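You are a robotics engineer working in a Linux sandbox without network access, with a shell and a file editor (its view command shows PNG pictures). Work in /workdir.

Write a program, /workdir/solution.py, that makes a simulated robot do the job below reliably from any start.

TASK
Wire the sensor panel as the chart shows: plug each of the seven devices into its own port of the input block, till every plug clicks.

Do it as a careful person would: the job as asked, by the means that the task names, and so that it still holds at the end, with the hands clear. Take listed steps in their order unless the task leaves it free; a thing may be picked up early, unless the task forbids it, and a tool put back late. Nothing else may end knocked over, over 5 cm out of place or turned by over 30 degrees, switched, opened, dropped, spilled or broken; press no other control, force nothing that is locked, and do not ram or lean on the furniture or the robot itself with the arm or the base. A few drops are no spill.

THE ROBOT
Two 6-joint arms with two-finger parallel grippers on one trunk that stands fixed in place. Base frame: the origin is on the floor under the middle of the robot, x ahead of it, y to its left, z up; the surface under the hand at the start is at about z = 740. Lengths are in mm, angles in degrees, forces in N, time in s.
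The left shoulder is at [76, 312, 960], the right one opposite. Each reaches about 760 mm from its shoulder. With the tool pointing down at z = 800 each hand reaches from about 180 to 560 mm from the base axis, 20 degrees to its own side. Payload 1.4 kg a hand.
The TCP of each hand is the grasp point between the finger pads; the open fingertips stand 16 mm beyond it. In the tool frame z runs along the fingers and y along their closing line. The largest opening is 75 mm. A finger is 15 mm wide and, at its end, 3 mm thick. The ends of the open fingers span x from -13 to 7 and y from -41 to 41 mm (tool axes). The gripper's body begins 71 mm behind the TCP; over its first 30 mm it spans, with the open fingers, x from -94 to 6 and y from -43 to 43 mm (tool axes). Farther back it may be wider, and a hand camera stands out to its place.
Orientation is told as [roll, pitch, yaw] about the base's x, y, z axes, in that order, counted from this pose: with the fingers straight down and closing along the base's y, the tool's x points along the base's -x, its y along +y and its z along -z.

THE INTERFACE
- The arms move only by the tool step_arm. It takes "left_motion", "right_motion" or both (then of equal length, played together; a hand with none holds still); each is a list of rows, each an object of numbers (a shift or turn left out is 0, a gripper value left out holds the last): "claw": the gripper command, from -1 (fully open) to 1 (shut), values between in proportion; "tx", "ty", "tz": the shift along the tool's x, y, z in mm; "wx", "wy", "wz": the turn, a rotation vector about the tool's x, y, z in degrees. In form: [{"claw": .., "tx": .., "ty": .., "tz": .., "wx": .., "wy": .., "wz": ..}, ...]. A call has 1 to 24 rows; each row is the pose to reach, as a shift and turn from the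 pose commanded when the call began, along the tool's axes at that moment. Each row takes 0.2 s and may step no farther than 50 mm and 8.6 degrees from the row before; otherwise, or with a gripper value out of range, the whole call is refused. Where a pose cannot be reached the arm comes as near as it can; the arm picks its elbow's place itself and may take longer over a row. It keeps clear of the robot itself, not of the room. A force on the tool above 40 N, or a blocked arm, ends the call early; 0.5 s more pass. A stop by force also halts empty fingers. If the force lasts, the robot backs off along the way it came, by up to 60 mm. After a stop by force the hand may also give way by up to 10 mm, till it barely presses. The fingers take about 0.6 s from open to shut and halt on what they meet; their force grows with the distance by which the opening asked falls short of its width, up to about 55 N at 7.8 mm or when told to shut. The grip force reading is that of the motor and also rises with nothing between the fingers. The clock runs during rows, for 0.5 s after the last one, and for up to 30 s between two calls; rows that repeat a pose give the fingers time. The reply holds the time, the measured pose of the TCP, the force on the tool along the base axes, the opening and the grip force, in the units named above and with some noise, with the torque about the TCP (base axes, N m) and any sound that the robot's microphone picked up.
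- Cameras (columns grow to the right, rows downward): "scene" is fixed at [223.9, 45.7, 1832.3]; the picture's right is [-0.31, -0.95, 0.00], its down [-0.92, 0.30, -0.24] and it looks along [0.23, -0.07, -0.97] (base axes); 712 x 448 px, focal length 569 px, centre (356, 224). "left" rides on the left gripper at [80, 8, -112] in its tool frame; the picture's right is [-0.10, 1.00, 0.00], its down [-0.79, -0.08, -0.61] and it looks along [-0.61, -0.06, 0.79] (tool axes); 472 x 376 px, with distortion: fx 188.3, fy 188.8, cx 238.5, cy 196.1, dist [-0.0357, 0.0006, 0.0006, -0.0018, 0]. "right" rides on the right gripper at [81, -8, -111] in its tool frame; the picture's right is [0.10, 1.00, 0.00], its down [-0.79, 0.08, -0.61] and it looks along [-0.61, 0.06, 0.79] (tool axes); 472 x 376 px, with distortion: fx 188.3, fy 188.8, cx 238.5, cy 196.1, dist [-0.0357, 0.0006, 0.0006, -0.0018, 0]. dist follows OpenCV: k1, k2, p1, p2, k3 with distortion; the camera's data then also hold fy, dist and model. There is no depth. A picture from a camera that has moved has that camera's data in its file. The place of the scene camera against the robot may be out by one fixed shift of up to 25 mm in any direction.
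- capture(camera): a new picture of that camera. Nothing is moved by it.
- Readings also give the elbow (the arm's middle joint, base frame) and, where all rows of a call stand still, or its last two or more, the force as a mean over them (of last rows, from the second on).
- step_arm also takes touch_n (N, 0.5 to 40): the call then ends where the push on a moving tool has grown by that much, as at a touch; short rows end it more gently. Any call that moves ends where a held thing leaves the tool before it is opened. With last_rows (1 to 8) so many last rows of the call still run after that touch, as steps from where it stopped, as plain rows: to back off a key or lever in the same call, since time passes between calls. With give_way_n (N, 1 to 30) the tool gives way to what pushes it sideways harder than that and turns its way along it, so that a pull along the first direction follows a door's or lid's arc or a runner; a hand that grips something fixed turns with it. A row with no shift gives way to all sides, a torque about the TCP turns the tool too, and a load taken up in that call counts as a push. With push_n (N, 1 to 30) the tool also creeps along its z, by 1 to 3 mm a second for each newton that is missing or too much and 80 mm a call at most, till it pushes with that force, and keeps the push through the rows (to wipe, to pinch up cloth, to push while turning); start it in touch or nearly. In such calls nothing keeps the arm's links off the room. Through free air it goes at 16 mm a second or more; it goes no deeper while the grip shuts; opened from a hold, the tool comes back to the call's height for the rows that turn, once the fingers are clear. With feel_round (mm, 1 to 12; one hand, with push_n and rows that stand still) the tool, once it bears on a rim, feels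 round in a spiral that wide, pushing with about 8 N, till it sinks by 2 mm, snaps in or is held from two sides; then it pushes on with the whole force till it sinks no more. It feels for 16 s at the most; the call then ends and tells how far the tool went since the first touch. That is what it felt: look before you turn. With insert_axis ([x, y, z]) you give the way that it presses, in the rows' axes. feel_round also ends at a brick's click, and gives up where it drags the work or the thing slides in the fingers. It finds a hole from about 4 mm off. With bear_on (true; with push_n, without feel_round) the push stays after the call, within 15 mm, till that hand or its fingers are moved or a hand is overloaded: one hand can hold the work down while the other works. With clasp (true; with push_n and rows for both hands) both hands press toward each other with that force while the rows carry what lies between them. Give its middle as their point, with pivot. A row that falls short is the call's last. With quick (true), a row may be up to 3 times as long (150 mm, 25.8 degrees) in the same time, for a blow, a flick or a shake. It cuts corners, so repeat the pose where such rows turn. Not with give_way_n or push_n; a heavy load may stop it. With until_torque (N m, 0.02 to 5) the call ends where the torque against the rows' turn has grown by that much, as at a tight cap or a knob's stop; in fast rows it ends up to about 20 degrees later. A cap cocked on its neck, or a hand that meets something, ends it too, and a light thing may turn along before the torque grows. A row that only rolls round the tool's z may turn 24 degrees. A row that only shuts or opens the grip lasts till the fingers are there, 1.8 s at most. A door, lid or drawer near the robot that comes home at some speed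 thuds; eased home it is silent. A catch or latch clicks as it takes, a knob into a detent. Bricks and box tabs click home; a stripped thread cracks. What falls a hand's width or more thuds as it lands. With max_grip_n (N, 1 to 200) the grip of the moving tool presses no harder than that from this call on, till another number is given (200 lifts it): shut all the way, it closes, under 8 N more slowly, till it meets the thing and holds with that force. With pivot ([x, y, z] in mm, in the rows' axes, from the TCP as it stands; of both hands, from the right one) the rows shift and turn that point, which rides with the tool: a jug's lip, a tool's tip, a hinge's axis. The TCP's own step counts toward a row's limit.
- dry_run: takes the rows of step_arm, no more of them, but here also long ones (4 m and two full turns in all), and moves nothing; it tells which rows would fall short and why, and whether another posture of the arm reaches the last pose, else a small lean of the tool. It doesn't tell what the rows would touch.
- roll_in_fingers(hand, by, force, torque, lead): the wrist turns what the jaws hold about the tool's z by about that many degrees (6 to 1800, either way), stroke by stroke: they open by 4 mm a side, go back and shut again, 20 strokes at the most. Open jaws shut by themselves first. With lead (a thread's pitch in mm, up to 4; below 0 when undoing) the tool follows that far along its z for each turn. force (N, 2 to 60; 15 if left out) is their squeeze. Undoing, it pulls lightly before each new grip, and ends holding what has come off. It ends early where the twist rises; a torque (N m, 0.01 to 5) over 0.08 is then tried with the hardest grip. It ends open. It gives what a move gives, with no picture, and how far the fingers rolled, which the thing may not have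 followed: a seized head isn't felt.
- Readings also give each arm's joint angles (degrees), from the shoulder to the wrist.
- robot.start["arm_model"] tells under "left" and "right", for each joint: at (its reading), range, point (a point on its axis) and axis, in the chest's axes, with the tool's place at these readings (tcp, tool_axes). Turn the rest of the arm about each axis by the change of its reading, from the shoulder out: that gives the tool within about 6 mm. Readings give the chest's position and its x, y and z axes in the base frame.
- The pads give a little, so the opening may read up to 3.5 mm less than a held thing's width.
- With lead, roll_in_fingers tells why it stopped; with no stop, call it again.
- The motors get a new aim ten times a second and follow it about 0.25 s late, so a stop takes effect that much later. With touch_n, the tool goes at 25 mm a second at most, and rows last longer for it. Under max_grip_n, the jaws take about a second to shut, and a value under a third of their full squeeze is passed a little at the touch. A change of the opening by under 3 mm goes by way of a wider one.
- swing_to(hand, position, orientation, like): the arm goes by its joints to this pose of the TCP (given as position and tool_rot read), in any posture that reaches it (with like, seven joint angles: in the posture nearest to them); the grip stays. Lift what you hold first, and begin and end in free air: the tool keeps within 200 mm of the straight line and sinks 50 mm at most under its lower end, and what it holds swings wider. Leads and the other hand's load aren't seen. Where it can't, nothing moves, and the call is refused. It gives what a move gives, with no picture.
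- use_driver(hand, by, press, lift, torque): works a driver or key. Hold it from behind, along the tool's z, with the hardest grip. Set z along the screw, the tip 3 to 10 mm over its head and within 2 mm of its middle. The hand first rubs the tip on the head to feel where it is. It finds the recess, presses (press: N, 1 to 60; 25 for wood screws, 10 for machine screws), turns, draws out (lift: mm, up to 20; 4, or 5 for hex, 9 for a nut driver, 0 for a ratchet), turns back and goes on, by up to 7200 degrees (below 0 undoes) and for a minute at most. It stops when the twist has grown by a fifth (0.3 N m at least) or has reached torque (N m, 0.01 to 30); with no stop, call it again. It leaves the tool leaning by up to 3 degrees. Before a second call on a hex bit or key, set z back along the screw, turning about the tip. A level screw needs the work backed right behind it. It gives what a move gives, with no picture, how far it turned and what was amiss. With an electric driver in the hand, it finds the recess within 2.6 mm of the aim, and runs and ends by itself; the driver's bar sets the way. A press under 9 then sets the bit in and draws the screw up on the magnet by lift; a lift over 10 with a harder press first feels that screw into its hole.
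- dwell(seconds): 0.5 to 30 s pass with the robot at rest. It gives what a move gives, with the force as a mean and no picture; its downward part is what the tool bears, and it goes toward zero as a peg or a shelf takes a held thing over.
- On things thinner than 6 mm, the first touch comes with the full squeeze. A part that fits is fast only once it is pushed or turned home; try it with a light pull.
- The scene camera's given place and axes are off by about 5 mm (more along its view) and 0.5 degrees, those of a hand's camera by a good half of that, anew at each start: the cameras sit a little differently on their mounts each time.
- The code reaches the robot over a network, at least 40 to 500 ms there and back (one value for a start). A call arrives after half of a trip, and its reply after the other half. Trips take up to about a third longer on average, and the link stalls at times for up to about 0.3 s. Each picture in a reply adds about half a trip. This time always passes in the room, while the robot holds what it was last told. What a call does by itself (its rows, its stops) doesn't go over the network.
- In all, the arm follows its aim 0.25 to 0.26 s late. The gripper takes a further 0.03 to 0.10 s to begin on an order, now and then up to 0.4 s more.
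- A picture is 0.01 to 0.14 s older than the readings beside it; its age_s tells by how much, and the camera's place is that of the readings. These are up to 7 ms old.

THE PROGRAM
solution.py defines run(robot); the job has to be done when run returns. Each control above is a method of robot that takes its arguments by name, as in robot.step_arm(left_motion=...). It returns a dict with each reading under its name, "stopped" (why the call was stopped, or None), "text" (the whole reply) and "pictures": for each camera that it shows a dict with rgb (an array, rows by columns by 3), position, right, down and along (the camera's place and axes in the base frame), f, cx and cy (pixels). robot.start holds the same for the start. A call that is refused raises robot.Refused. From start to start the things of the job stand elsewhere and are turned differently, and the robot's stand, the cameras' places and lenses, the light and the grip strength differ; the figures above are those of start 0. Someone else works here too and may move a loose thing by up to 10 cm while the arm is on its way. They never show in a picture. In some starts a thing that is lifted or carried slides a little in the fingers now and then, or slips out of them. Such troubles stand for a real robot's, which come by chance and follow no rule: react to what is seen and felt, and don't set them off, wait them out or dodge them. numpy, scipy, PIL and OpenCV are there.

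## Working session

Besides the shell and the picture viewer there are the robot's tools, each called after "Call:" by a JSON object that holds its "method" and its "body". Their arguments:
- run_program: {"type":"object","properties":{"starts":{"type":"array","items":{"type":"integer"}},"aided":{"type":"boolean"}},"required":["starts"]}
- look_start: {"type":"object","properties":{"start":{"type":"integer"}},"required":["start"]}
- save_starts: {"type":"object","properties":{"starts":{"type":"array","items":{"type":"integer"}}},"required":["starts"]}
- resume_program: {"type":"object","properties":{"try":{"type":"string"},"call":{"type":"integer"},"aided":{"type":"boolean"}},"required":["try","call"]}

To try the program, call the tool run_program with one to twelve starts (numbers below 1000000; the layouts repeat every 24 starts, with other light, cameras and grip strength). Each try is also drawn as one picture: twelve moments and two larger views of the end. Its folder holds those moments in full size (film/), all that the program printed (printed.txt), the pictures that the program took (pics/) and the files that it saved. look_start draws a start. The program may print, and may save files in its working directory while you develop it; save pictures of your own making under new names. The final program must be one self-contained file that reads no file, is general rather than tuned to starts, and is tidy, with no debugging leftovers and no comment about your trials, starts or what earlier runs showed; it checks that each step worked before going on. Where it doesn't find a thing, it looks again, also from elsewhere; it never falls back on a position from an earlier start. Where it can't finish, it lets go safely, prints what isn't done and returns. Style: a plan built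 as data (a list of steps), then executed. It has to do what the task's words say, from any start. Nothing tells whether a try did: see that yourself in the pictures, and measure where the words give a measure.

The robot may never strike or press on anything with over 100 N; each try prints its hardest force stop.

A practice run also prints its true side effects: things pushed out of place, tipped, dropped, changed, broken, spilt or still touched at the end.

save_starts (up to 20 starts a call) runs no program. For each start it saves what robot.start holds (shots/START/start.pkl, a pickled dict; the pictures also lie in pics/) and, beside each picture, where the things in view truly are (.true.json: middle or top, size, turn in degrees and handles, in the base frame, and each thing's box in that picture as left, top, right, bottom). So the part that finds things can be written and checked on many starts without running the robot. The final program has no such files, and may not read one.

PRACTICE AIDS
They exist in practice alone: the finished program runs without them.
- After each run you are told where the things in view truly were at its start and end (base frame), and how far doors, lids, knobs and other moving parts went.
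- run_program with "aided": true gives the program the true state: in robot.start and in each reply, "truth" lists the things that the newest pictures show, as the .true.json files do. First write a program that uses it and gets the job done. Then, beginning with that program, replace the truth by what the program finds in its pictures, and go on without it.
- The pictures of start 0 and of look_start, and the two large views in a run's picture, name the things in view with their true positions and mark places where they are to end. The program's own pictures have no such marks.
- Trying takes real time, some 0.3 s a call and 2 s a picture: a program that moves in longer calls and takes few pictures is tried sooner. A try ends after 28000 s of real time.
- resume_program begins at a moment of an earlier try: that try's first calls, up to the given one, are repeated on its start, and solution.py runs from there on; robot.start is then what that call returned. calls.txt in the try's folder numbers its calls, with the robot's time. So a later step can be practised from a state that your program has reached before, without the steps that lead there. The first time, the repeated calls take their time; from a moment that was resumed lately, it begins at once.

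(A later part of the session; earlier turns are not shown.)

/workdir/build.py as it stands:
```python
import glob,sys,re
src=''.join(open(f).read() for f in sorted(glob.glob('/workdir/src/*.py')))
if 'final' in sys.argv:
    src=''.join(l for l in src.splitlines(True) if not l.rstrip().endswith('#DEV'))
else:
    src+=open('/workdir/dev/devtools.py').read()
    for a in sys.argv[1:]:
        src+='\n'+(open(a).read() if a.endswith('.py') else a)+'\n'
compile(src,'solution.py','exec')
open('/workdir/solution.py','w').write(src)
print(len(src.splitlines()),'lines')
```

```bash
cd /workdir && ls && wc -l src/*.py && ls runs | tail -20
```

```text
build.py
dev
pics
runs
shots
solution.py
src
start0
tmp
    18 src/0_head.py
     7 src/1_job_data.py
    98 src/a_geometry.py
   149 src/b_view.py
    91 src/c_panel.py
    52 src/d_hand.py
   217 src/e_plugs.py
    44 src/f_chain.py
   267 src/g_arm.py
   117 src/h_bench.py
   291 src/i_planning.py
   152 src/j_fitting.py
   465 src/k_job.py
  1968 total
032_start44
032_start45
032_start46
032_start47
033_start48
033_start49
033_start50
033_start51
033_start52
033_start53
033_start54
033_start55
033_start56
033_start57
033_start58
033_start59
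034_start45
034_start50
034_start52
034_start58
```

```bash
cd /workdir && cat src/k_job.py
```

```text
# ---------------------------------------------------------------- the job

class Setback(Exception):
    """An attempt has failed; the step starts again from what the pictures show."""


class NothingToTake(Setback):
    """The pictures show no plug that will do."""


# Places to look from, for the left hand (the right one mirrors them): yaw, tilt, position.
REST, FIRST_REST = (0, 0, (-200, 430, 230)), (0, 0, (-200, 312, 230))
FIRST_VIEWS = [(45, -5, (-40, 140, 200)), (90, -20, (10, 130, 170)), (0, 10, (-40, 80, 150)), (-40, 40, (-40, 170, 130)),
               (20, 0, (-80, 100, 220)), (60, -10, (0, 60, 210))]
SURVEY = [(-10, 25, (-110, 260, 185)), (70, -20, (-120, 260, 185)), (95, -20, (50, 260, 185)), (-60, 15, (10, 290, 185))]
ARCH_VIEWS = [(-15, 35, (-140, 140, 205))]
WIDE_VIEWS = [(45, 15, (10, 330, 200)), (80, 5, (-120, 330, 200)), (60, -20, (-140, 70, 230)), (-70, -5, (-130, 120, 230)),
              (-20, 15, (-50, 80, 235))]
ATTEMPTS, PATIENCE = 14, 4


def link(links, a, others):
    """The best evidence that a cable joins this plug or socket to one of the others."""
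    return max([0.0] + [links.get(pair, 0.0) for b in others for pair in ((a, b), (b, a))])


def claim(links, plug, plugs):
    """How much another plug needs this one as the other end of its lead. Cables are traced from both ends, which must agree."""
    def mutual(a, b):
        return max(0.0, (links.get((a, b), 0.0) + links.get((b, a), 0.0)) / 2)
    return max([0.0] + [mutual(plug, other) - 0.7 * max(mutual(other, rival) for rival in plugs if rival is not plug)
                        for other in plugs if other is not plug])


def free_end(socket, plugs, links, bystanders):
    """Of these plugs the one, if any, whose cable leads to the socket. It has moved since its lead was lifted."""
    tail, ties = standing(socket).at(PLUG_LENGTH), {}
    for plug in plugs:
        if np.linalg.norm(plug.at(PLUG_LENGTH) - tail) < CABLE_LENGTH:
            unmoved = any(np.linalg.norm(plug.at(30) - other.at(30)) < 10 and plug.axis @ other.axis > 0.9 for other in bystanders)
            outward = unit((plug.at(30) - tail) * [1, 1, 0]) @ plug.axis
            ties[plug] = (0.7 * (link(links, plug, [socket]) - claim(links, plug, plugs)) + plug.score + 0.2 * outward
                          - cdist([tail], plug.cable).min() / 300 - 0.6 * unmoved)
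    note('ties', [(p.at(33).round(), round(t, 2)) for p, t in ties.items()]) #DEV
    likely = [plug for plug in ties if ties[plug] > (0.15 if len(plugs) > 1 else -0.3)]
    return sorted(likely, key=lambda plug: ties[plug] + 2 * min(plug.score, 0.5))[-1:]


def free_leads(plugs, links, sockets):
    """Those of the plugs whose lead has no end in a socket; those whose other end is in sight, if there are any."""
    plugs = [plug for plug in plugs if link(links, plug, sockets) <= max(0.3, link(links, plug, plugs))]
    return [plug for plug in plugs if link(links, plug, plugs) > 0.2] or plugs


def station(arm, yaw, tilt, position):
    return pose(tool_axes(arm.sign * yaw, tilt), np.multiply(position, [1, arm.sign, 1]))


class Job:

    def __init__(self, robot):
        self.arms = {side: Arm(robot, side) for side in ('left', 'right')}
        self.bench = Bench()
        self.views = []
        self.held = None        # the plug in the working hand, in the tool's frame

    def arm_at(self, socket):
        return self.arms['left' if SOCKETS[socket][1] > 0 else 'right']

    # ---- getting about

    def look(self, arm):
        return arm.look(self.bench.plugged)

    def go(self, arm, goal, gap=None, mate=None, speed=1.0):
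        """Takes the hand round the obstacles to the goal; `mate` holds the other end of its lead. Tells whether it got there."""
        path = route(arm, self.bench, goal, gap, self.held, mate)
        arrived = path is not None and not arm.follow(path, gap, speed)['cut']
        if self.held and arm.gap < 1.5:
            self.held = None
            raise Setback('the lead has slipped out of the fingers')
        return arrived

    def rest(self, side):
        arm = self.arms[side]
        goal = station(arm, *(REST if arm.sightings else FIRST_REST))
        if apart(arm.tool(), goal)[0] > 80:
            self.bench.arrange()
            if not self.go(arm, goal):
                arm.line(shifted(arm.tool(), 60 * UP), speed=0.5)
                q = arm.joints_for(goal, arm.rest)
                if not self.go(arm, goal) and q is not None:
                    arm.follow([q])
        return apart(arm.tool(), goal)[0] < 100

    def make_way_for(self, arm):
        self.rest('left' if arm.side == 'right' else 'right')

    def find_panel(self, side):
        """Learns where the panel is for this arm, and where the fingers are for its camera."""
        arm, views = self.arms[side], []
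        for place in FIRST_VIEWS:
            q = arm.joints_for(station(arm, *place), arm.rest)
            if q is None:
                continue
            arm.follow([q], MAX_GAP)
            if not arm.sightings:
                view = arm.snapshot()
                T, share, _ = search_panel(view)
                note('first lock', share, inv(T @ inv(view.told))[:3, 3]) #DEV
                if share < 0.6:
                    continue
                panel = view.told @ inv(T)
                turn = math.degrees(math.atan2(panel[1, 0], panel[0, 0]))
                arm.base = inv(pose(rot(UP, turn), [*panel[:2, 3], TABLE_Z]))
            views.append(self.look(arm))
            if len(arm.sightings) >= 4:
                break
        self.bench.note_table([view for view in views if view.locked])
        return len(arm.sightings) >= 2 and arm.find_fingers(views)

    def survey(self, arm, colours, places):
        """Looks over this arm's side of the table. Gives the loose plugs, and for each the evidence of where its cable ends."""
        bench = self.bench
        bench.arrange()
        if apart(arm.tool(), station(arm, *places[-1]))[0] < apart(arm.tool(), station(arm, *places[0]))[0]:
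            places = places[::-1]
        self.views = []
        for place in places:
            if self.go(arm, station(arm, *place), 0.0 if arm.tool()[2, 3] > 150 else None):
                if arm.gap > 5:
                    arm.grip(0)
                self.views.append(self.look(arm))
        if len(self.views) < 2:
            raise Setback('the hand cannot get to look at the table')
        bench.note_table(self.views)
        area = Bench.CELLS[bench.top & (arm.sign * Bench.CELLS[..., 1] > -40)][:, :2]
        bench.loose[arm.sign], links = [], {}
        for colour in colours:
            plugs = find_plugs(self.views, colour, area, [standing(socket) for socket in bench.plugged])
            sockets = [socket for socket in bench.plugged
                       if colour_of(socket) == colour and not any(socket in pair for pair in bench.arches)]
            ends, names = plugs + [standing(socket) for socket in sockets], plugs + sockets
            for name, plug in zip(names, ends):
                endings, loose_end = trace_cable(self.views, plug, ends)
                links.update({(name, names[number]): evidence for number, (evidence, _) in endings.items()})
                plug.cable = max(endings.values(), key=lambda ending: ending[0], default=loose_end)[1]
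            bench.loose[arm.sign] += plugs
        number = {plug: i for i, plug in enumerate(bench.loose[arm.sign])} #DEV
        note('survey', [(i, p.colour[0], round(p.score, 2), *p.at(33).round().astype(int), round(bearing_of(p.axis)), round(rise_of(p.axis))) for p, i in number.items()], {(number.get(a, a), number.get(b, b)): round(float(v), 2) for (a, b), v in links.items()}) #DEV
        keep_scene(self, arm) #DEV
        return bench.loose[arm.sign], links

    def check_sockets(self, arm):
        """Notes the sockets that the last survey shows empty. If none is, a plug heard to unlatch is that of the latest device."""
        bench = self.bench
        plugged = [socket for socket in bench.plugged if self.arm_at(socket) is arm]
        empty = [socket for socket in plugged if is_missing(self.views, standing(socket))]
        if UNLATCHING in arm.heard and not empty:
            bench.doubtful.update([socket for socket in plugged if socket in DEVICES][-1:])
        arm.heard.discard(UNLATCHING)
        if bench.doubtful or empty: note('DOUBT', bench.doubtful, 'empty', empty) #DEV
        for socket in empty:
            bench.vacate(socket)

    # ---- handling a plug

    def choose(self, arm, plugs):
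        """A plug and the best grip on it. Leads that might slide away go first, then far ones."""
        choices = []
        for plug in plugs:
            self.bench.arrange(but=plug)
            best = None
            for grips in (low_grips, top_grips, turned_grips, cable_grips):
                best = best_grip(arm, self.bench, grips(plug), best.cost if best else 50) or best
            urgency = 5 * plug.score + plug.tip[0] / 30 + 12 * (is_restless(plug) and plug.axis[0] < 0.1)
            choices += [(best.cost - urgency, plug, best)] if best else []
        note('choices', [(p.at(33)[:2].round(), g.way, round(g.cost, 1)) for _, p, g in choices]) #DEV
        if not choices:
            raise NothingToTake('no plug can be taken')
        note('chosen', min(choices, key=lambda choice: choice[0])[2].way) #DEV
        return min(choices, key=lambda choice: choice[0])[1:]

    def refit(self, arm, plug, grip, earlier_views):
        """Looks at the plug again, and gives the grip as it has to be now."""
        view = self.look(arm)
        if earlier_views:
            seen = fit_plug(earlier_views + [view] * 3, plug, 2.5, 6)
        else:
            seen = slide_plug(view, plug, unit([plug.axis, np.cross(plug.axis, UP)]), [3.0, 3.0], turn=6.0)
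        note('refit', seen.at(30) - plug.at(30), round(bearing_of(seen.axis) - bearing_of(plug.axis)), round(rise_of(seen.axis)), round(seen.score, 2), round(plug_score([view], seen), 2)) #DEV
        if plug_score([view], seen) < 0.2:
            if grip.plug is plug:
                self.bench.bystanders += [plug] * (plug.score < 0.45)
                raise Setback('the plug is not where it was')
            return grip
        R = Rotation.align_vectors([seen.axis], [plug.axis])[0].as_matrix()
        change = pose(R, seen.tip - R @ plug.tip) if grip.plug is plug else np.eye(4)
        plug.tip, plug.axis = seen.tip, seen.axis
        return replace(grip, tool=change @ grip.tool)

    def pick(self, arm, plug, grip):
        """Takes the plug and lifts it."""
        bench, on_plug = self.bench, grip.plug is plug
        bench.arrange()
        bench.failed_grips.append(grip.tool)
        if not self.go(arm, shifted(grip.tool, ABOVE_PLUG * UP), grip.gap):
            raise Setback('the way to the plug is blocked')
        grip = self.refit(arm, plug, grip, self.views)
        if not arm.line(shifted(grip.tool, 14 * UP), speed=0.4):
            raise Setback('the plug is out of reach')
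        grip = self.refit(arm, plug, grip, [])
        arm.settle(shifted(grip.tool, 12 * UP), PAD, [2.5, 2.5, 6], 2)
        held = self.between_fingers(arm, grip, 2.0 * on_plug, self.touch_down(arm, grip.tool))
        arm.send([arm.leaning(arm.tool(), PAD, -1.5 * UP)] * 3, 0)
        arm.line(shifted(arm.tool(), 30 * UP), speed=0.5, gap=0)
        if on_plug:
            held = self.check_hold(arm, held)
        elif arm.gap < 1.5:
            raise Setback('the cable is not in the fingers')
        bench.failed_grips.pop()
        bench.lift(plug)
        self.held = held

    def touch_down(self, arm, goal):
        """Lowers the hand to the goal, and on till the fingertips bear on the table if that is near. Tells whether it is."""
        spare = fingertip_height(goal, arm.gap)
        for deeper in spare + np.array([5, 10, 15]) if spare < 7 else [1]:
            if not arm.line(shifted(goal, -deeper * UP), speed=0.1, free=False):
                arm.line(shifted(goal, -spare * (spare < 7) * UP), speed=0.1, free=False)
            if arm.tool()[2, 3] > goal[2, 3] - deeper + 3.5:
                break
        return spare < 7

    def between_fingers(self, arm, grip, doubt, on_table):
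        """Looks at the plug between the open fingers. Gives the pose in the tool's frame that it will have when they close."""
        view, plug = self.look(arm), grip.plug
        T = arm.tool()
        note('at grip, tool off', T[:3, 3] - grip.tool[:3, 3], 'tips', fingertip_height(T, arm.gap).round(1)) #DEV
        if T[2, 3] > grip.tool[2, 3] + 6.5:
            raise Setback('a finger stands on something')
        if doubt:
            seen = slide_plug(view, plug, unit([plug.axis, np.cross(plug.axis, UP)]), [doubt, 2.0], turn=doubt)
            plug = seen if seen.score > 0.2 else plug
        if on_table:        # the touch tells the hand's height better than the pictures do
            T = shifted(T, -0.8 * np.clip(fingertip_height(T, arm.gap), -7, 3) * UP)
        lying = moved(plug, inv(T))
        axis = unit(lying.axis * [1, 0, 1])
        held = Plug(plug.colour, lying.at(grip.back) * [1, 0, 1] + grip.back * axis, axis)
        note('held back', round((held.tip - PAD) @ axis, 1), 'deep', round(np.cross(axis, held.tip - PAD)[1], 1), 'side', lying.at(grip.back)[1].round(1), 'lean', round(math.degrees(math.atan2(axis[0], axis[2]))), 'score', round(plug.score, 2)) #DEV
        truth('lying', arm, held) #DEV
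        return held

    def check_hold(self, arm, held):
        """Looks how far the plug has slid along its axis; fails if it is not in the fingers."""
        view = self.look(arm)
        T = view.T @ inv(arm.mount)
        seen = moved(slide_plug(view, moved(held, T), (T[:3, :3] @ held.axis)[None], [5.0]), inv(T))
        note('hold gap', arm.gap, 'slide', round((seen.tip - held.tip) @ held.axis, 1), 'score', round(seen.score, 2), 'tip', seen.tip) #DEV
        truth('hold', arm, seen) #DEV
        if not 10 < arm.gap < 18.5:
            raise Setback('the plug is not in the fingers')
        return seen if seen.score > 0.25 else replace(held, score=seen.score)

    def pull_out(self, arm, socket):
        """Takes hold of the plug that stands in the socket and draws it out."""
        bench, plug, axis = self.bench, standing(socket), rot([0, 1, 0], PUSH_LEAN - 2) @ UP
        held = Plug(plug.colour, PAD + GRIP_BACK * axis, axis)
        note('PULL OUT', socket) #DEV
        bench.arrange(vacant=socket)
        yaws = [yaw for yaw, _ in approaches(arm, bench, held, socket)]
        yaws.sort(key=lambda yaw: sum(apart(T, upright(held, yaw, plug.tip))[1] < 22 for T in bench.failed_grips))
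        bench.arrange()
        for yaw in yaws[:3]:
            goal = upright(held, yaw, plug.tip)
            if self.go(arm, backed_off(goal, yaw), OPEN_GAP):
                break
        else:
            raise Setback('the way to the plug is blocked')
        self.look(arm)
        arm.line(goal, speed=0.3, free=False)
        self.look(arm)
        arm.settle(goal, PAD, [2, 2, 2], 2)
        held = self.between_fingers(arm, Grip(plug, GRIP_BACK, goal), 0, False)
        arm.grip(0)
        if arm.gap < 10:
            bench.vacate(socket)
            raise Setback('the socket is empty')
        if arm.gap > HOLD_GAP + 0.9:
            bench.failed_grips.append(goal)
            self.let_go(arm, yaw)
            raise Setback('a cable is caught with the plug')
        if not Fitting(arm, bench, held, yaw, socket).withdraw():
            bench.doubtful.discard(socket)
            raise Setback('the plug is fast after all')
        self.held = self.check_hold(arm, held)
        bench.vacate(socket)

    def lay_out(self, arm, socket):
        """Lets the lead's free end dangle, and sets it down where the way to the socket will leave it easy to take."""
        watch('picked', self, arm) #DEV
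        goal = hang_pose(arm, self.bench, self.held, socket)
        if goal is not None and self.go(arm, goal):
            watch('hung', self, arm) #DEV
            arm.line(shifted(goal, -75 * UP), speed=0.2)
            watch('sunk', self, arm) #DEV

    def insert(self, arm, socket, mate, gap):
        """Carries the held plug, which the fingers closed on to this gap, to the socket, pushes it home and lets go of it."""
        bench, mouth, taken = self.bench, SOCKETS[socket], self.held
        for yaw, give in approaches(arm, bench, taken, socket)[:3]:
            if self.go(arm, upright(taken, yaw, mouth + ABOVE_SOCKET * UP, give), mate=mate, speed=0.6):
                break
        else:
            raise Setback('the way to the socket is blocked')
        watch('hover', self, arm) #DEV
        held = self.held = self.check_hold(arm, taken)
        if arm.gap < gap - 0.35 or held.score < 0.1 or not -2.7 < back_of(held) - back_of(taken) < 1.8:
            raise Setback('the plug has moved in the fingers')
        arm.heard.discard(LATCHING)
        fitting = Fitting(arm, bench, held, yaw, socket)
        latched = fitting.find_mouth(give) and fitting.push_home()
        if not latched and fitting.withdraw() and arm.gap > 10:
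            raise Setback('the plug does not go in')
        bench.plugged.append(socket)
        self.let_go(arm, yaw)
        if not latched:
            bench.doubtful.add(socket)
            raise Setback('the plug has not clicked, and has not come back with the hand')

    def let_go(self, arm, yaw):
        """Leaves a plug that stands in a socket."""
        self.held = None
        arm.grip(RELEASE_GAP)
        any(arm.line(backed_off(arm.tool(), yaw, *retreat), speed=0.5) for retreat in RETREATS)

    def put_away(self, arm, mate=None):
        """Lays whatever the hand holds on the table, and lets go; `mate` holds the lead's other end, if any does."""
        if self.held and arm.gap > 1.5:
            spots = tethered_spots(arm, mate, range(42, -40, -13)) if mate else open_spots(arm, arm.tool()[:3, 3])
            goal = lay_down_pose(arm, self.bench, self.held, spots)
            path = None if goal is None else route(arm, self.bench, shifted(goal, 25 * UP), None, self.held, mate)
            if path is not None and not arm.follow(path, speed=0.6)['cut']:
                arm.line(goal, speed=0.3, free=False)
        self.held = None
        arm.grip(OPEN_GAP)
        arm.line(shifted(arm.tool(), 45 * UP), speed=0.5)

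    # ---- steps

    def plug_in(self, arm, pair, places):
        """Sets one plug of a pair's lead: a doubtful one, else the device's, else the port's."""
        bench, colour = self.bench, colour_of(pair[0])
        colours = {colour_of(device) for device, port in WIRING if self.arm_at(device) is arm and port not in bench.plugged}
        plugs, links = self.survey(arm, sorted(colours | {colour}), places + ARCH_VIEWS * (pair[0] in bench.plugged))
        self.check_sockets(arm)
        socket, mate = sorted(pair, key=lambda socket: (socket not in bench.doubtful, socket in bench.plugged))
        mate = mate if mate in bench.plugged else None
        if bench.is_fast(socket):
            return
        note('=== STEP', [socket]) #DEV
        try:
            if socket in bench.doubtful:
                self.pull_out(arm, socket)
            else:
                wanted = [plug for plug in plugs if plug.colour == colour]
                wanted = free_end(mate, wanted, links, bench.bystanders) if mate else free_leads(wanted, links, bench.plugged)
                self.pick(arm, *self.choose(arm, wanted))
            gap = arm.gap
            if not fits_socket(self.held):
                raise Setback('the grip is not fit for a socket')
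            if not mate:
                socket, bench.bystanders = pair[0], list(plugs)
                self.lay_out(arm, socket)
            self.insert(arm, socket, mate, gap)
        except Setback:
            note('SETBACK', socket, _why()) #DEV
            self.put_away(arm, mate)
            raise
        if mate:
            bench.arches[pair] = arch(*map(standing, pair))

    def connect(self, *pair):
        """Joins a device to its port. If the lead's second end proves too hard to get, the first is drawn out to begin afresh."""
        arm, bench = self.arm_at(pair[0]), self.bench
        trouble, unseen = 0, False
        for _ in range(ATTEMPTS):
            if all(map(bench.is_fast, pair)) and UNLATCHING not in arm.heard:
                break
            if not trouble:
                bench.forget_tries()
            self.make_way_for(arm)
            try:
                self.plug_in(arm, pair, SURVEY + WIDE_VIEWS * unseen)
                trouble, unseen = 0, False
            except Setback as setback:
                print(f'{pair[0]} to port {pair[1]}: {setback}.')
                unseen = isinstance(setback, NothingToTake)
                trouble += 2 if unseen else 1
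            ends = [socket for socket in pair if socket in bench.plugged]
            if trouble >= PATIENCE and len(ends) == 1 and bench.is_fast(ends[0]):
                trouble, unseen = 0, False
                bench.doubtful.update(ends)
            elif trouble >= PATIENCE and unseen:
                break
        return all(map(bench.is_fast, pair))

    def inspect(self, side):
        """Looks whether the plugs on this side are still in their sockets."""
        arm = self.arms[side]
        self.make_way_for(arm)
        try:
            self.survey(arm, [], SURVEY + ARCH_VIEWS)
        except Setback:
            return False
        self.check_sockets(arm)
        return True

    def relay(self, side):
        """If the other arm lacks a lead and this one has it, lays it in front of the panel on the other's side."""
        arm, bench = self.arms[side], self.bench
        lacking = {colour_of(device) for device, port in WIRING
                   if self.arm_at(device) is not arm and not {device, port} & set(bench.plugged)}
        for _ in range(3 if lacking else 0):
            self.make_way_for(arm)
            try:
                plugs, links = self.survey(arm, sorted(lacking), SURVEY + WIDE_VIEWS)
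                self.pick(arm, *self.choose(arm, free_leads(plugs, links, bench.plugged)))
                goal = lay_down_pose(arm, bench, self.held, relay_spots(arm))
                if goal is None or not any(self.go(arm, shifted(goal, [0, 190 * arm.sign, height])) for height in (250, 170)):
                    raise Setback('the way to the other side is blocked')
                if arm.line(shifted(goal, 25 * UP), speed=0.4) and arm.line(goal, speed=0.3, free=False):
                    self.held = None
                    self.put_away(arm)
                    return True
                raise Setback('the lead could not be laid down')
            except NothingToTake:
                break
            except Setback as setback:
                note('SETBACK', 'relay', setback) #DEV
                print(f'Passing a lead across: {setback}.')
                self.put_away(arm)
        return not lacking


SIDES = ['left', 'right']
CLEAR = [(Job.rest, side) for side in SIDES]
FIND = [(step, side) for side in SIDES for step in (Job.find_panel, Job.rest)]
WIRE = [(Job.connect, device, port) for device, port in WIRING] + CLEAR
RELAY = [(Job.relay, side) for side in SIDES]
INSPECT = [(Job.inspect, side) for side in SIDES]
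PLAN = CLEAR + FIND + WIRE + RELAY + WIRE + INSPECT + WIRE      # a step that has nothing left to do moves nothing


def run(robot):
    job = Job(robot)
    for step, *arguments in PLAN:
        note('=== STEP', step.__name__, arguments) #DEV
        if not step(job, *arguments) and step is Job.find_panel:
            print('The panel was not found.')
            break
    lacking = [f'{device} to port {port}' for device, port in WIRING if not all(map(job.bench.is_fast, (device, port)))]
    print('Not done: ' + ', '.join(lacking) if lacking else 'All fourteen plugs have clicked.')
```

```bash
cd /workdir && python3 build.py final && diff solution.py tmp/final_033.py && echo same; cat dev/x9.py; for s in 50 52 45 58; do echo == $s; grep -E "survey|SETBACK|STEP|chosen|X9" runs/034_start$s/trace.txt | cut -c1-420; done
```

```text
1918 lines
same
VARIANT = {40: 'C', 50: 'C', 52: 'A', 45: 'A', 53: 'C', 58: 'A', 38: 'C', 43: 'C'}
def _plugs(robot, arm):
    r = robot.capture(camera='scene')
    return [(*placed(arm.base, t['centre']).round().astype(int).tolist()[:2], int(t['yaw'])) for t in r['truth'] if t['name'] == 'yellow plug' and placed(arm.base, t['centre'])[0] < -90]
def _run(robot):
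    job = Job(robot)
    for step, *arguments in CLEAR + FIND:
        step(job, *arguments)
    for side in SIDES:
        arm = job.arms[side]
        job.make_way_for(arm)
        plugs, links = job.survey(arm, ['yellow', 'green' if side == 'left' else 'black'], SURVEY)
        doomed = [p for p in plugs if is_restless(p) and p.axis[0] < -0.13]
        if not doomed:
            continue
        print(side, 'start', _plugs(robot, arm))
        for variant, by in (('A', 0), ('C', 130)):
            plug, grip = job.choose(arm, doomed)
            job.pick(arm, plug, grip)
            T = shifted(grip.tool, [0.2 * by, -arm.sign * by, 2])
            arm.line(shifted(T, 30 * UP), speed=0.4)
            arm.line(T, speed=0.2, free=False)
            job.held = None
            job.put_away(arm)
            job.rest(side)
            for _ in range(3):
                print(variant, round(_DEV['t']), [p for p in _plugs(robot, arm)])
                robot.dwell(seconds=6)
            plugs, links = job.survey(arm, ['yellow', 'green' if side == 'left' else 'black'], SURVEY)
            doomed = sorted([p for p in plugs if p.colour == 'yellow'], key=lambda p: np.linalg.norm(p.at(30) - plug.at(30)))[:1]
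        return
== 50
#33 t52 c10 survey [(0, 'y', 0.75, -53, 238, 8, -69, 0), (1, 'y', 0.76, -92, 223, 8, -70, 0), (2, 'y', 0.69, 55, 251, 8, -86, 0), (3, 'y', 0.73, 13, 250, 8, -87, 0), (4, 'y', 0.8, -179, 137, 8, -86, 0), (5, 'y', 0.77, -137, 140, 8, -87, 0), (6, 'g', 0.57, 100, 221, 8, -68, 0), (7, 'g', 0.54, 140, 234, 8, -69, 0)] {(0, 1): 0.82, (1, 0): 0.82, (2, 3): 0.68, (3, 2): 0.66, (4, 5): 0.92, (5, 4): 0.93, (6, 7): 0.74, (7, 6)
#43 t77 c19 survey [(0, 'y', 0.8, -105, -236, 8, 119, 0), (1, 'y', 0.74, 39, -274, 8, 90, 0), (2, 'y', 0.81, -142, -256, 8, 119, 0), (3, 'y', 0.76, -3, -273, 8, 89, 0), (4, 'b', 0.78, 118, -257, 8, 111, 0), (5, 'b', 0.75, 157, -244, 8, 112, 0)] {(0, 2): 0.76, (2, 0): 0.75, (3, 1): 0.58, (4, 5): 0.74, (5, 4): 0.74}
#44 t77 c21 chosen [59.  8.  0. 32.]
#73 t145 c32 survey [(0, 'y', 0.81, -156, -231, 8, 117, 0), (1, 'y', 0.8, -105, -234, 8, 120, 0), (2, 'y', 0.73, 39, -274, 8, 90, 0), (3, 'y', 0.75, -3, -273, 8, 89, 0), (4, 'b', 0.75, 157, -244, 8, 113, 0), (5, 'b', 0.78, 118, -257, 8, 111, 0)] {(0, 1): 0.78, (1, 0): 0.78, (2, 3): 0.59, (3, 2): 0.58, (4, 5): 0.73, (5, 4): 0.73}
#73 t145 c32 chosen [59.  0.  0. 32.]
#102 t212 c43 survey [(0, 'y', 0.79, -178, -200, 8, 162, 0), (1, 'y', 0.73, 39, -274, 8, 89, 0), (2, 'y', 0.75, -3, -273, 8, 89, 0), (3, 'y', 0.75, -82, -105, 15, 112, 3), (4, 'b', 0.79, 118, -257, 8, 111, 0), (5, 'b', 0.76, 158, -244, 8, 112, 0)] {(0, 3): 0.93, (1, 2): 0.6, (2, 1): 0.6, (3, 0): 0.92, (4, 5): 0.74, (5, 4): 0.74}
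== 52
#31 t58 c12 survey [(0, 'y', 0.79, -87, 233, 8, -91, 0), (1, 'y', 0.71, 52, 268, 8, -87, 0), (2, 'y', 0.74, -196, 251, 8, -93, 0), (3, 'y', 0.81, -154, 249, 8, -92, 0), (4, 'y', 0.73, 10, 266, 8, -87, 0), (5, 'y', 0.77, -45, 233, 8, -92, 0), (6, 'g', 0.59, 108, 246, 8, -68, 0), (7, 'g', 0.58, 147, 261, 8, -67, 0)] {(0, 5): 0.82, (1, 4): 0.67, (2, 3): 0.68, (3, 2): 0.68, (4, 1): 0.65, (5, 0): 0.82, (6, 7): 0.9, (7, 6)
#41 t86 c22 survey [(0, 'y', 0.75, -5, -254, 8, 90, 0), (1, 'y', 0.73, 37, -254, 8, 91, 0), (2, 'y', 0.81, -170, -206, 8, 107, 0), (3, 'y', 0.8, -130, -193, 8, 108, 0), (4, 'b', 0.76, 127, -219, 8, 123, 0), (5, 'b', 0.78, 91, -239, 8, 121, 0)] {(0, 1): 0.7, (1, 0): 0.71, (2, 3): 0.89, (3, 2): 0.9, (4, 5): 0.87, (5, 4): 0.86}
#42 t86 c23 chosen [59.  0.  0. 32.]
#71 t161 c34 survey [(0, 'y', 0.75, -5, -254, 8, 91, 0), (1, 'y', 0.73, 37, -254, 8, 91, 0), (2, 'y', 0.82, -170, -206, 8, 108, 0), (3, 'y', 0.81, -139, -174, 8, 109, 0), (4, 'b', 0.76, 128, -219, 8, 121, 0), (5, 'b', 0.78, 91, -239, 8, 120, 0)] {(0, 1): 0.71, (1, 0): 0.69, (2, 3): 0.93, (3, 2): 0.92, (4, 5): 0.87, (5, 4): 0.86}
#71 t161 c35 chosen [59.  0.  0. 32.]
#100 t237 c47 survey [(0, 'y', 0.73, 37, -254, 8, 91, 0), (1, 'y', 0.75, -5, -254, 8, 90, 0), (2, 'y', 0.78, -203, -150, 8, 166, 0), (3, 'y', 0.7, -117, -45, 8, 116, 0), (4, 'b', 0.74, 128, -219, 8, 121, 0), (5, 'b', 0.78, 90, -238, 8, 121, 0)] {(0, 1): 0.7, (1, 0): 0.73, (2, 3): 0.94, (3, 2): 0.92, (4, 5): 0.89, (5, 4): 0.85}
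== 45
#33 t63 c14 survey [(0, 'y', 0.65, 9, 286, 8, -97, 0), (1, 'y', 0.72, -149, 282, 8, -88, 0), (2, 'y', 0.66, -47, 258, 8, -69, 0), (3, 'y', 0.63, 50, 282, 8, -95, 0), (4, 'y', 0.68, -86, 242, 8, -69, 0), (5, 'y', 0.71, -192, 279, 8, -86, 0), (6, 'g', 0.51, 99, 281, 8, -88, 0), (7, 'g', 0.49, 141, 282, 8, -88, 0)] {(2, 4): 0.7, (5, 1): 0.42, (6, 7): 0.55, (7, 6): 0.55}
#43 t89 c23 survey [(0, 'y', 0.75, -121, -232, 8, 112, 0), (1, 'y', 0.68, 37, -254, 8, 91, 0), (2, 'y', 0.69, -5, -254, 8, 90, 0), (3, 'y', 0.77, -160, -247, 8, 111, 0), (4, 'b', 0.69, 148, -287, 8, 89, 0), (5, 'b', 0.71, 107, -284, 8, 88, 0)] {(0, 3): 0.7, (1, 2): 0.63, (2, 1): 0.61, (3, 0): 0.69, (4, 5): 0.6, (5, 4): 0.59}
#44 t89 c25 chosen [59.  0.  0. 32.]
#73 t161 c35 survey [(0, 'y', 0.68, 37, -254, 8, 90, 0), (1, 'y', 0.76, -120, -235, 8, 112, 0), (2, 'y', 0.77, -168, -227, 8, 110, 0), (3, 'y', 0.69, -5, -254, 8, 90, 0), (4, 'b', 0.69, 148, -287, 8, 90, 0), (5, 'b', 0.7, 106, -284, 8, 88, 0)] {(0, 3): 0.62, (1, 2): 0.73, (2, 1): 0.74, (3, 0): 0.63, (4, 5): 0.61, (5, 4): 0.61}
#73 t161 c35 chosen [59.  0.  0. 32.]
#102 t235 c46 survey [(0, 'y', 0.67, 36, -254, 8, 90, 0), (1, 'y', 0.69, -5, -255, 8, 90, 0), (2, 'y', 0.72, -200, -187, 8, 158, 0), (3, 'y', 0.66, -90, -106, 14, 110, 5), (4, 'b', 0.72, 106, -284, 8, 88, 0), (5, 'b', 0.7, 148, -287, 8, 91, 0)] {(0, 1): 0.65, (1, 0): 0.66, (2, 3): 0.92, (3, 2): 0.92, (4, 5): 0.6, (5, 4): 0.61}
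== 58
#29 t56 c11 survey [(0, 'y', 0.76, -47, 267, 8, -92, 0), (1, 'y', 0.74, -125, 169, 8, -101, 0), (2, 'y', 0.7, -5, 230, 8, -93, 0), (3, 'y', 0.68, 37, 229, 8, -92, 0), (4, 'y', 0.51, -89, 269, 8, -92, 0), (5, 'y', 0.79, -166, 177, 8, -101, 0), (6, 'g', 0.56, 152, 283, 8, -116, 0), (7, 'g', 0.53, 191, 267, 8, -117, 0)] {(1, 5): 0.87, (2, 3): 0.82, (3, 2): 0.81, (5, 1): 0.88, (6, 7): 0.73, (7, 6): 0.73}
#30 t56 c12 chosen [63.  0.  0. 32.]
```

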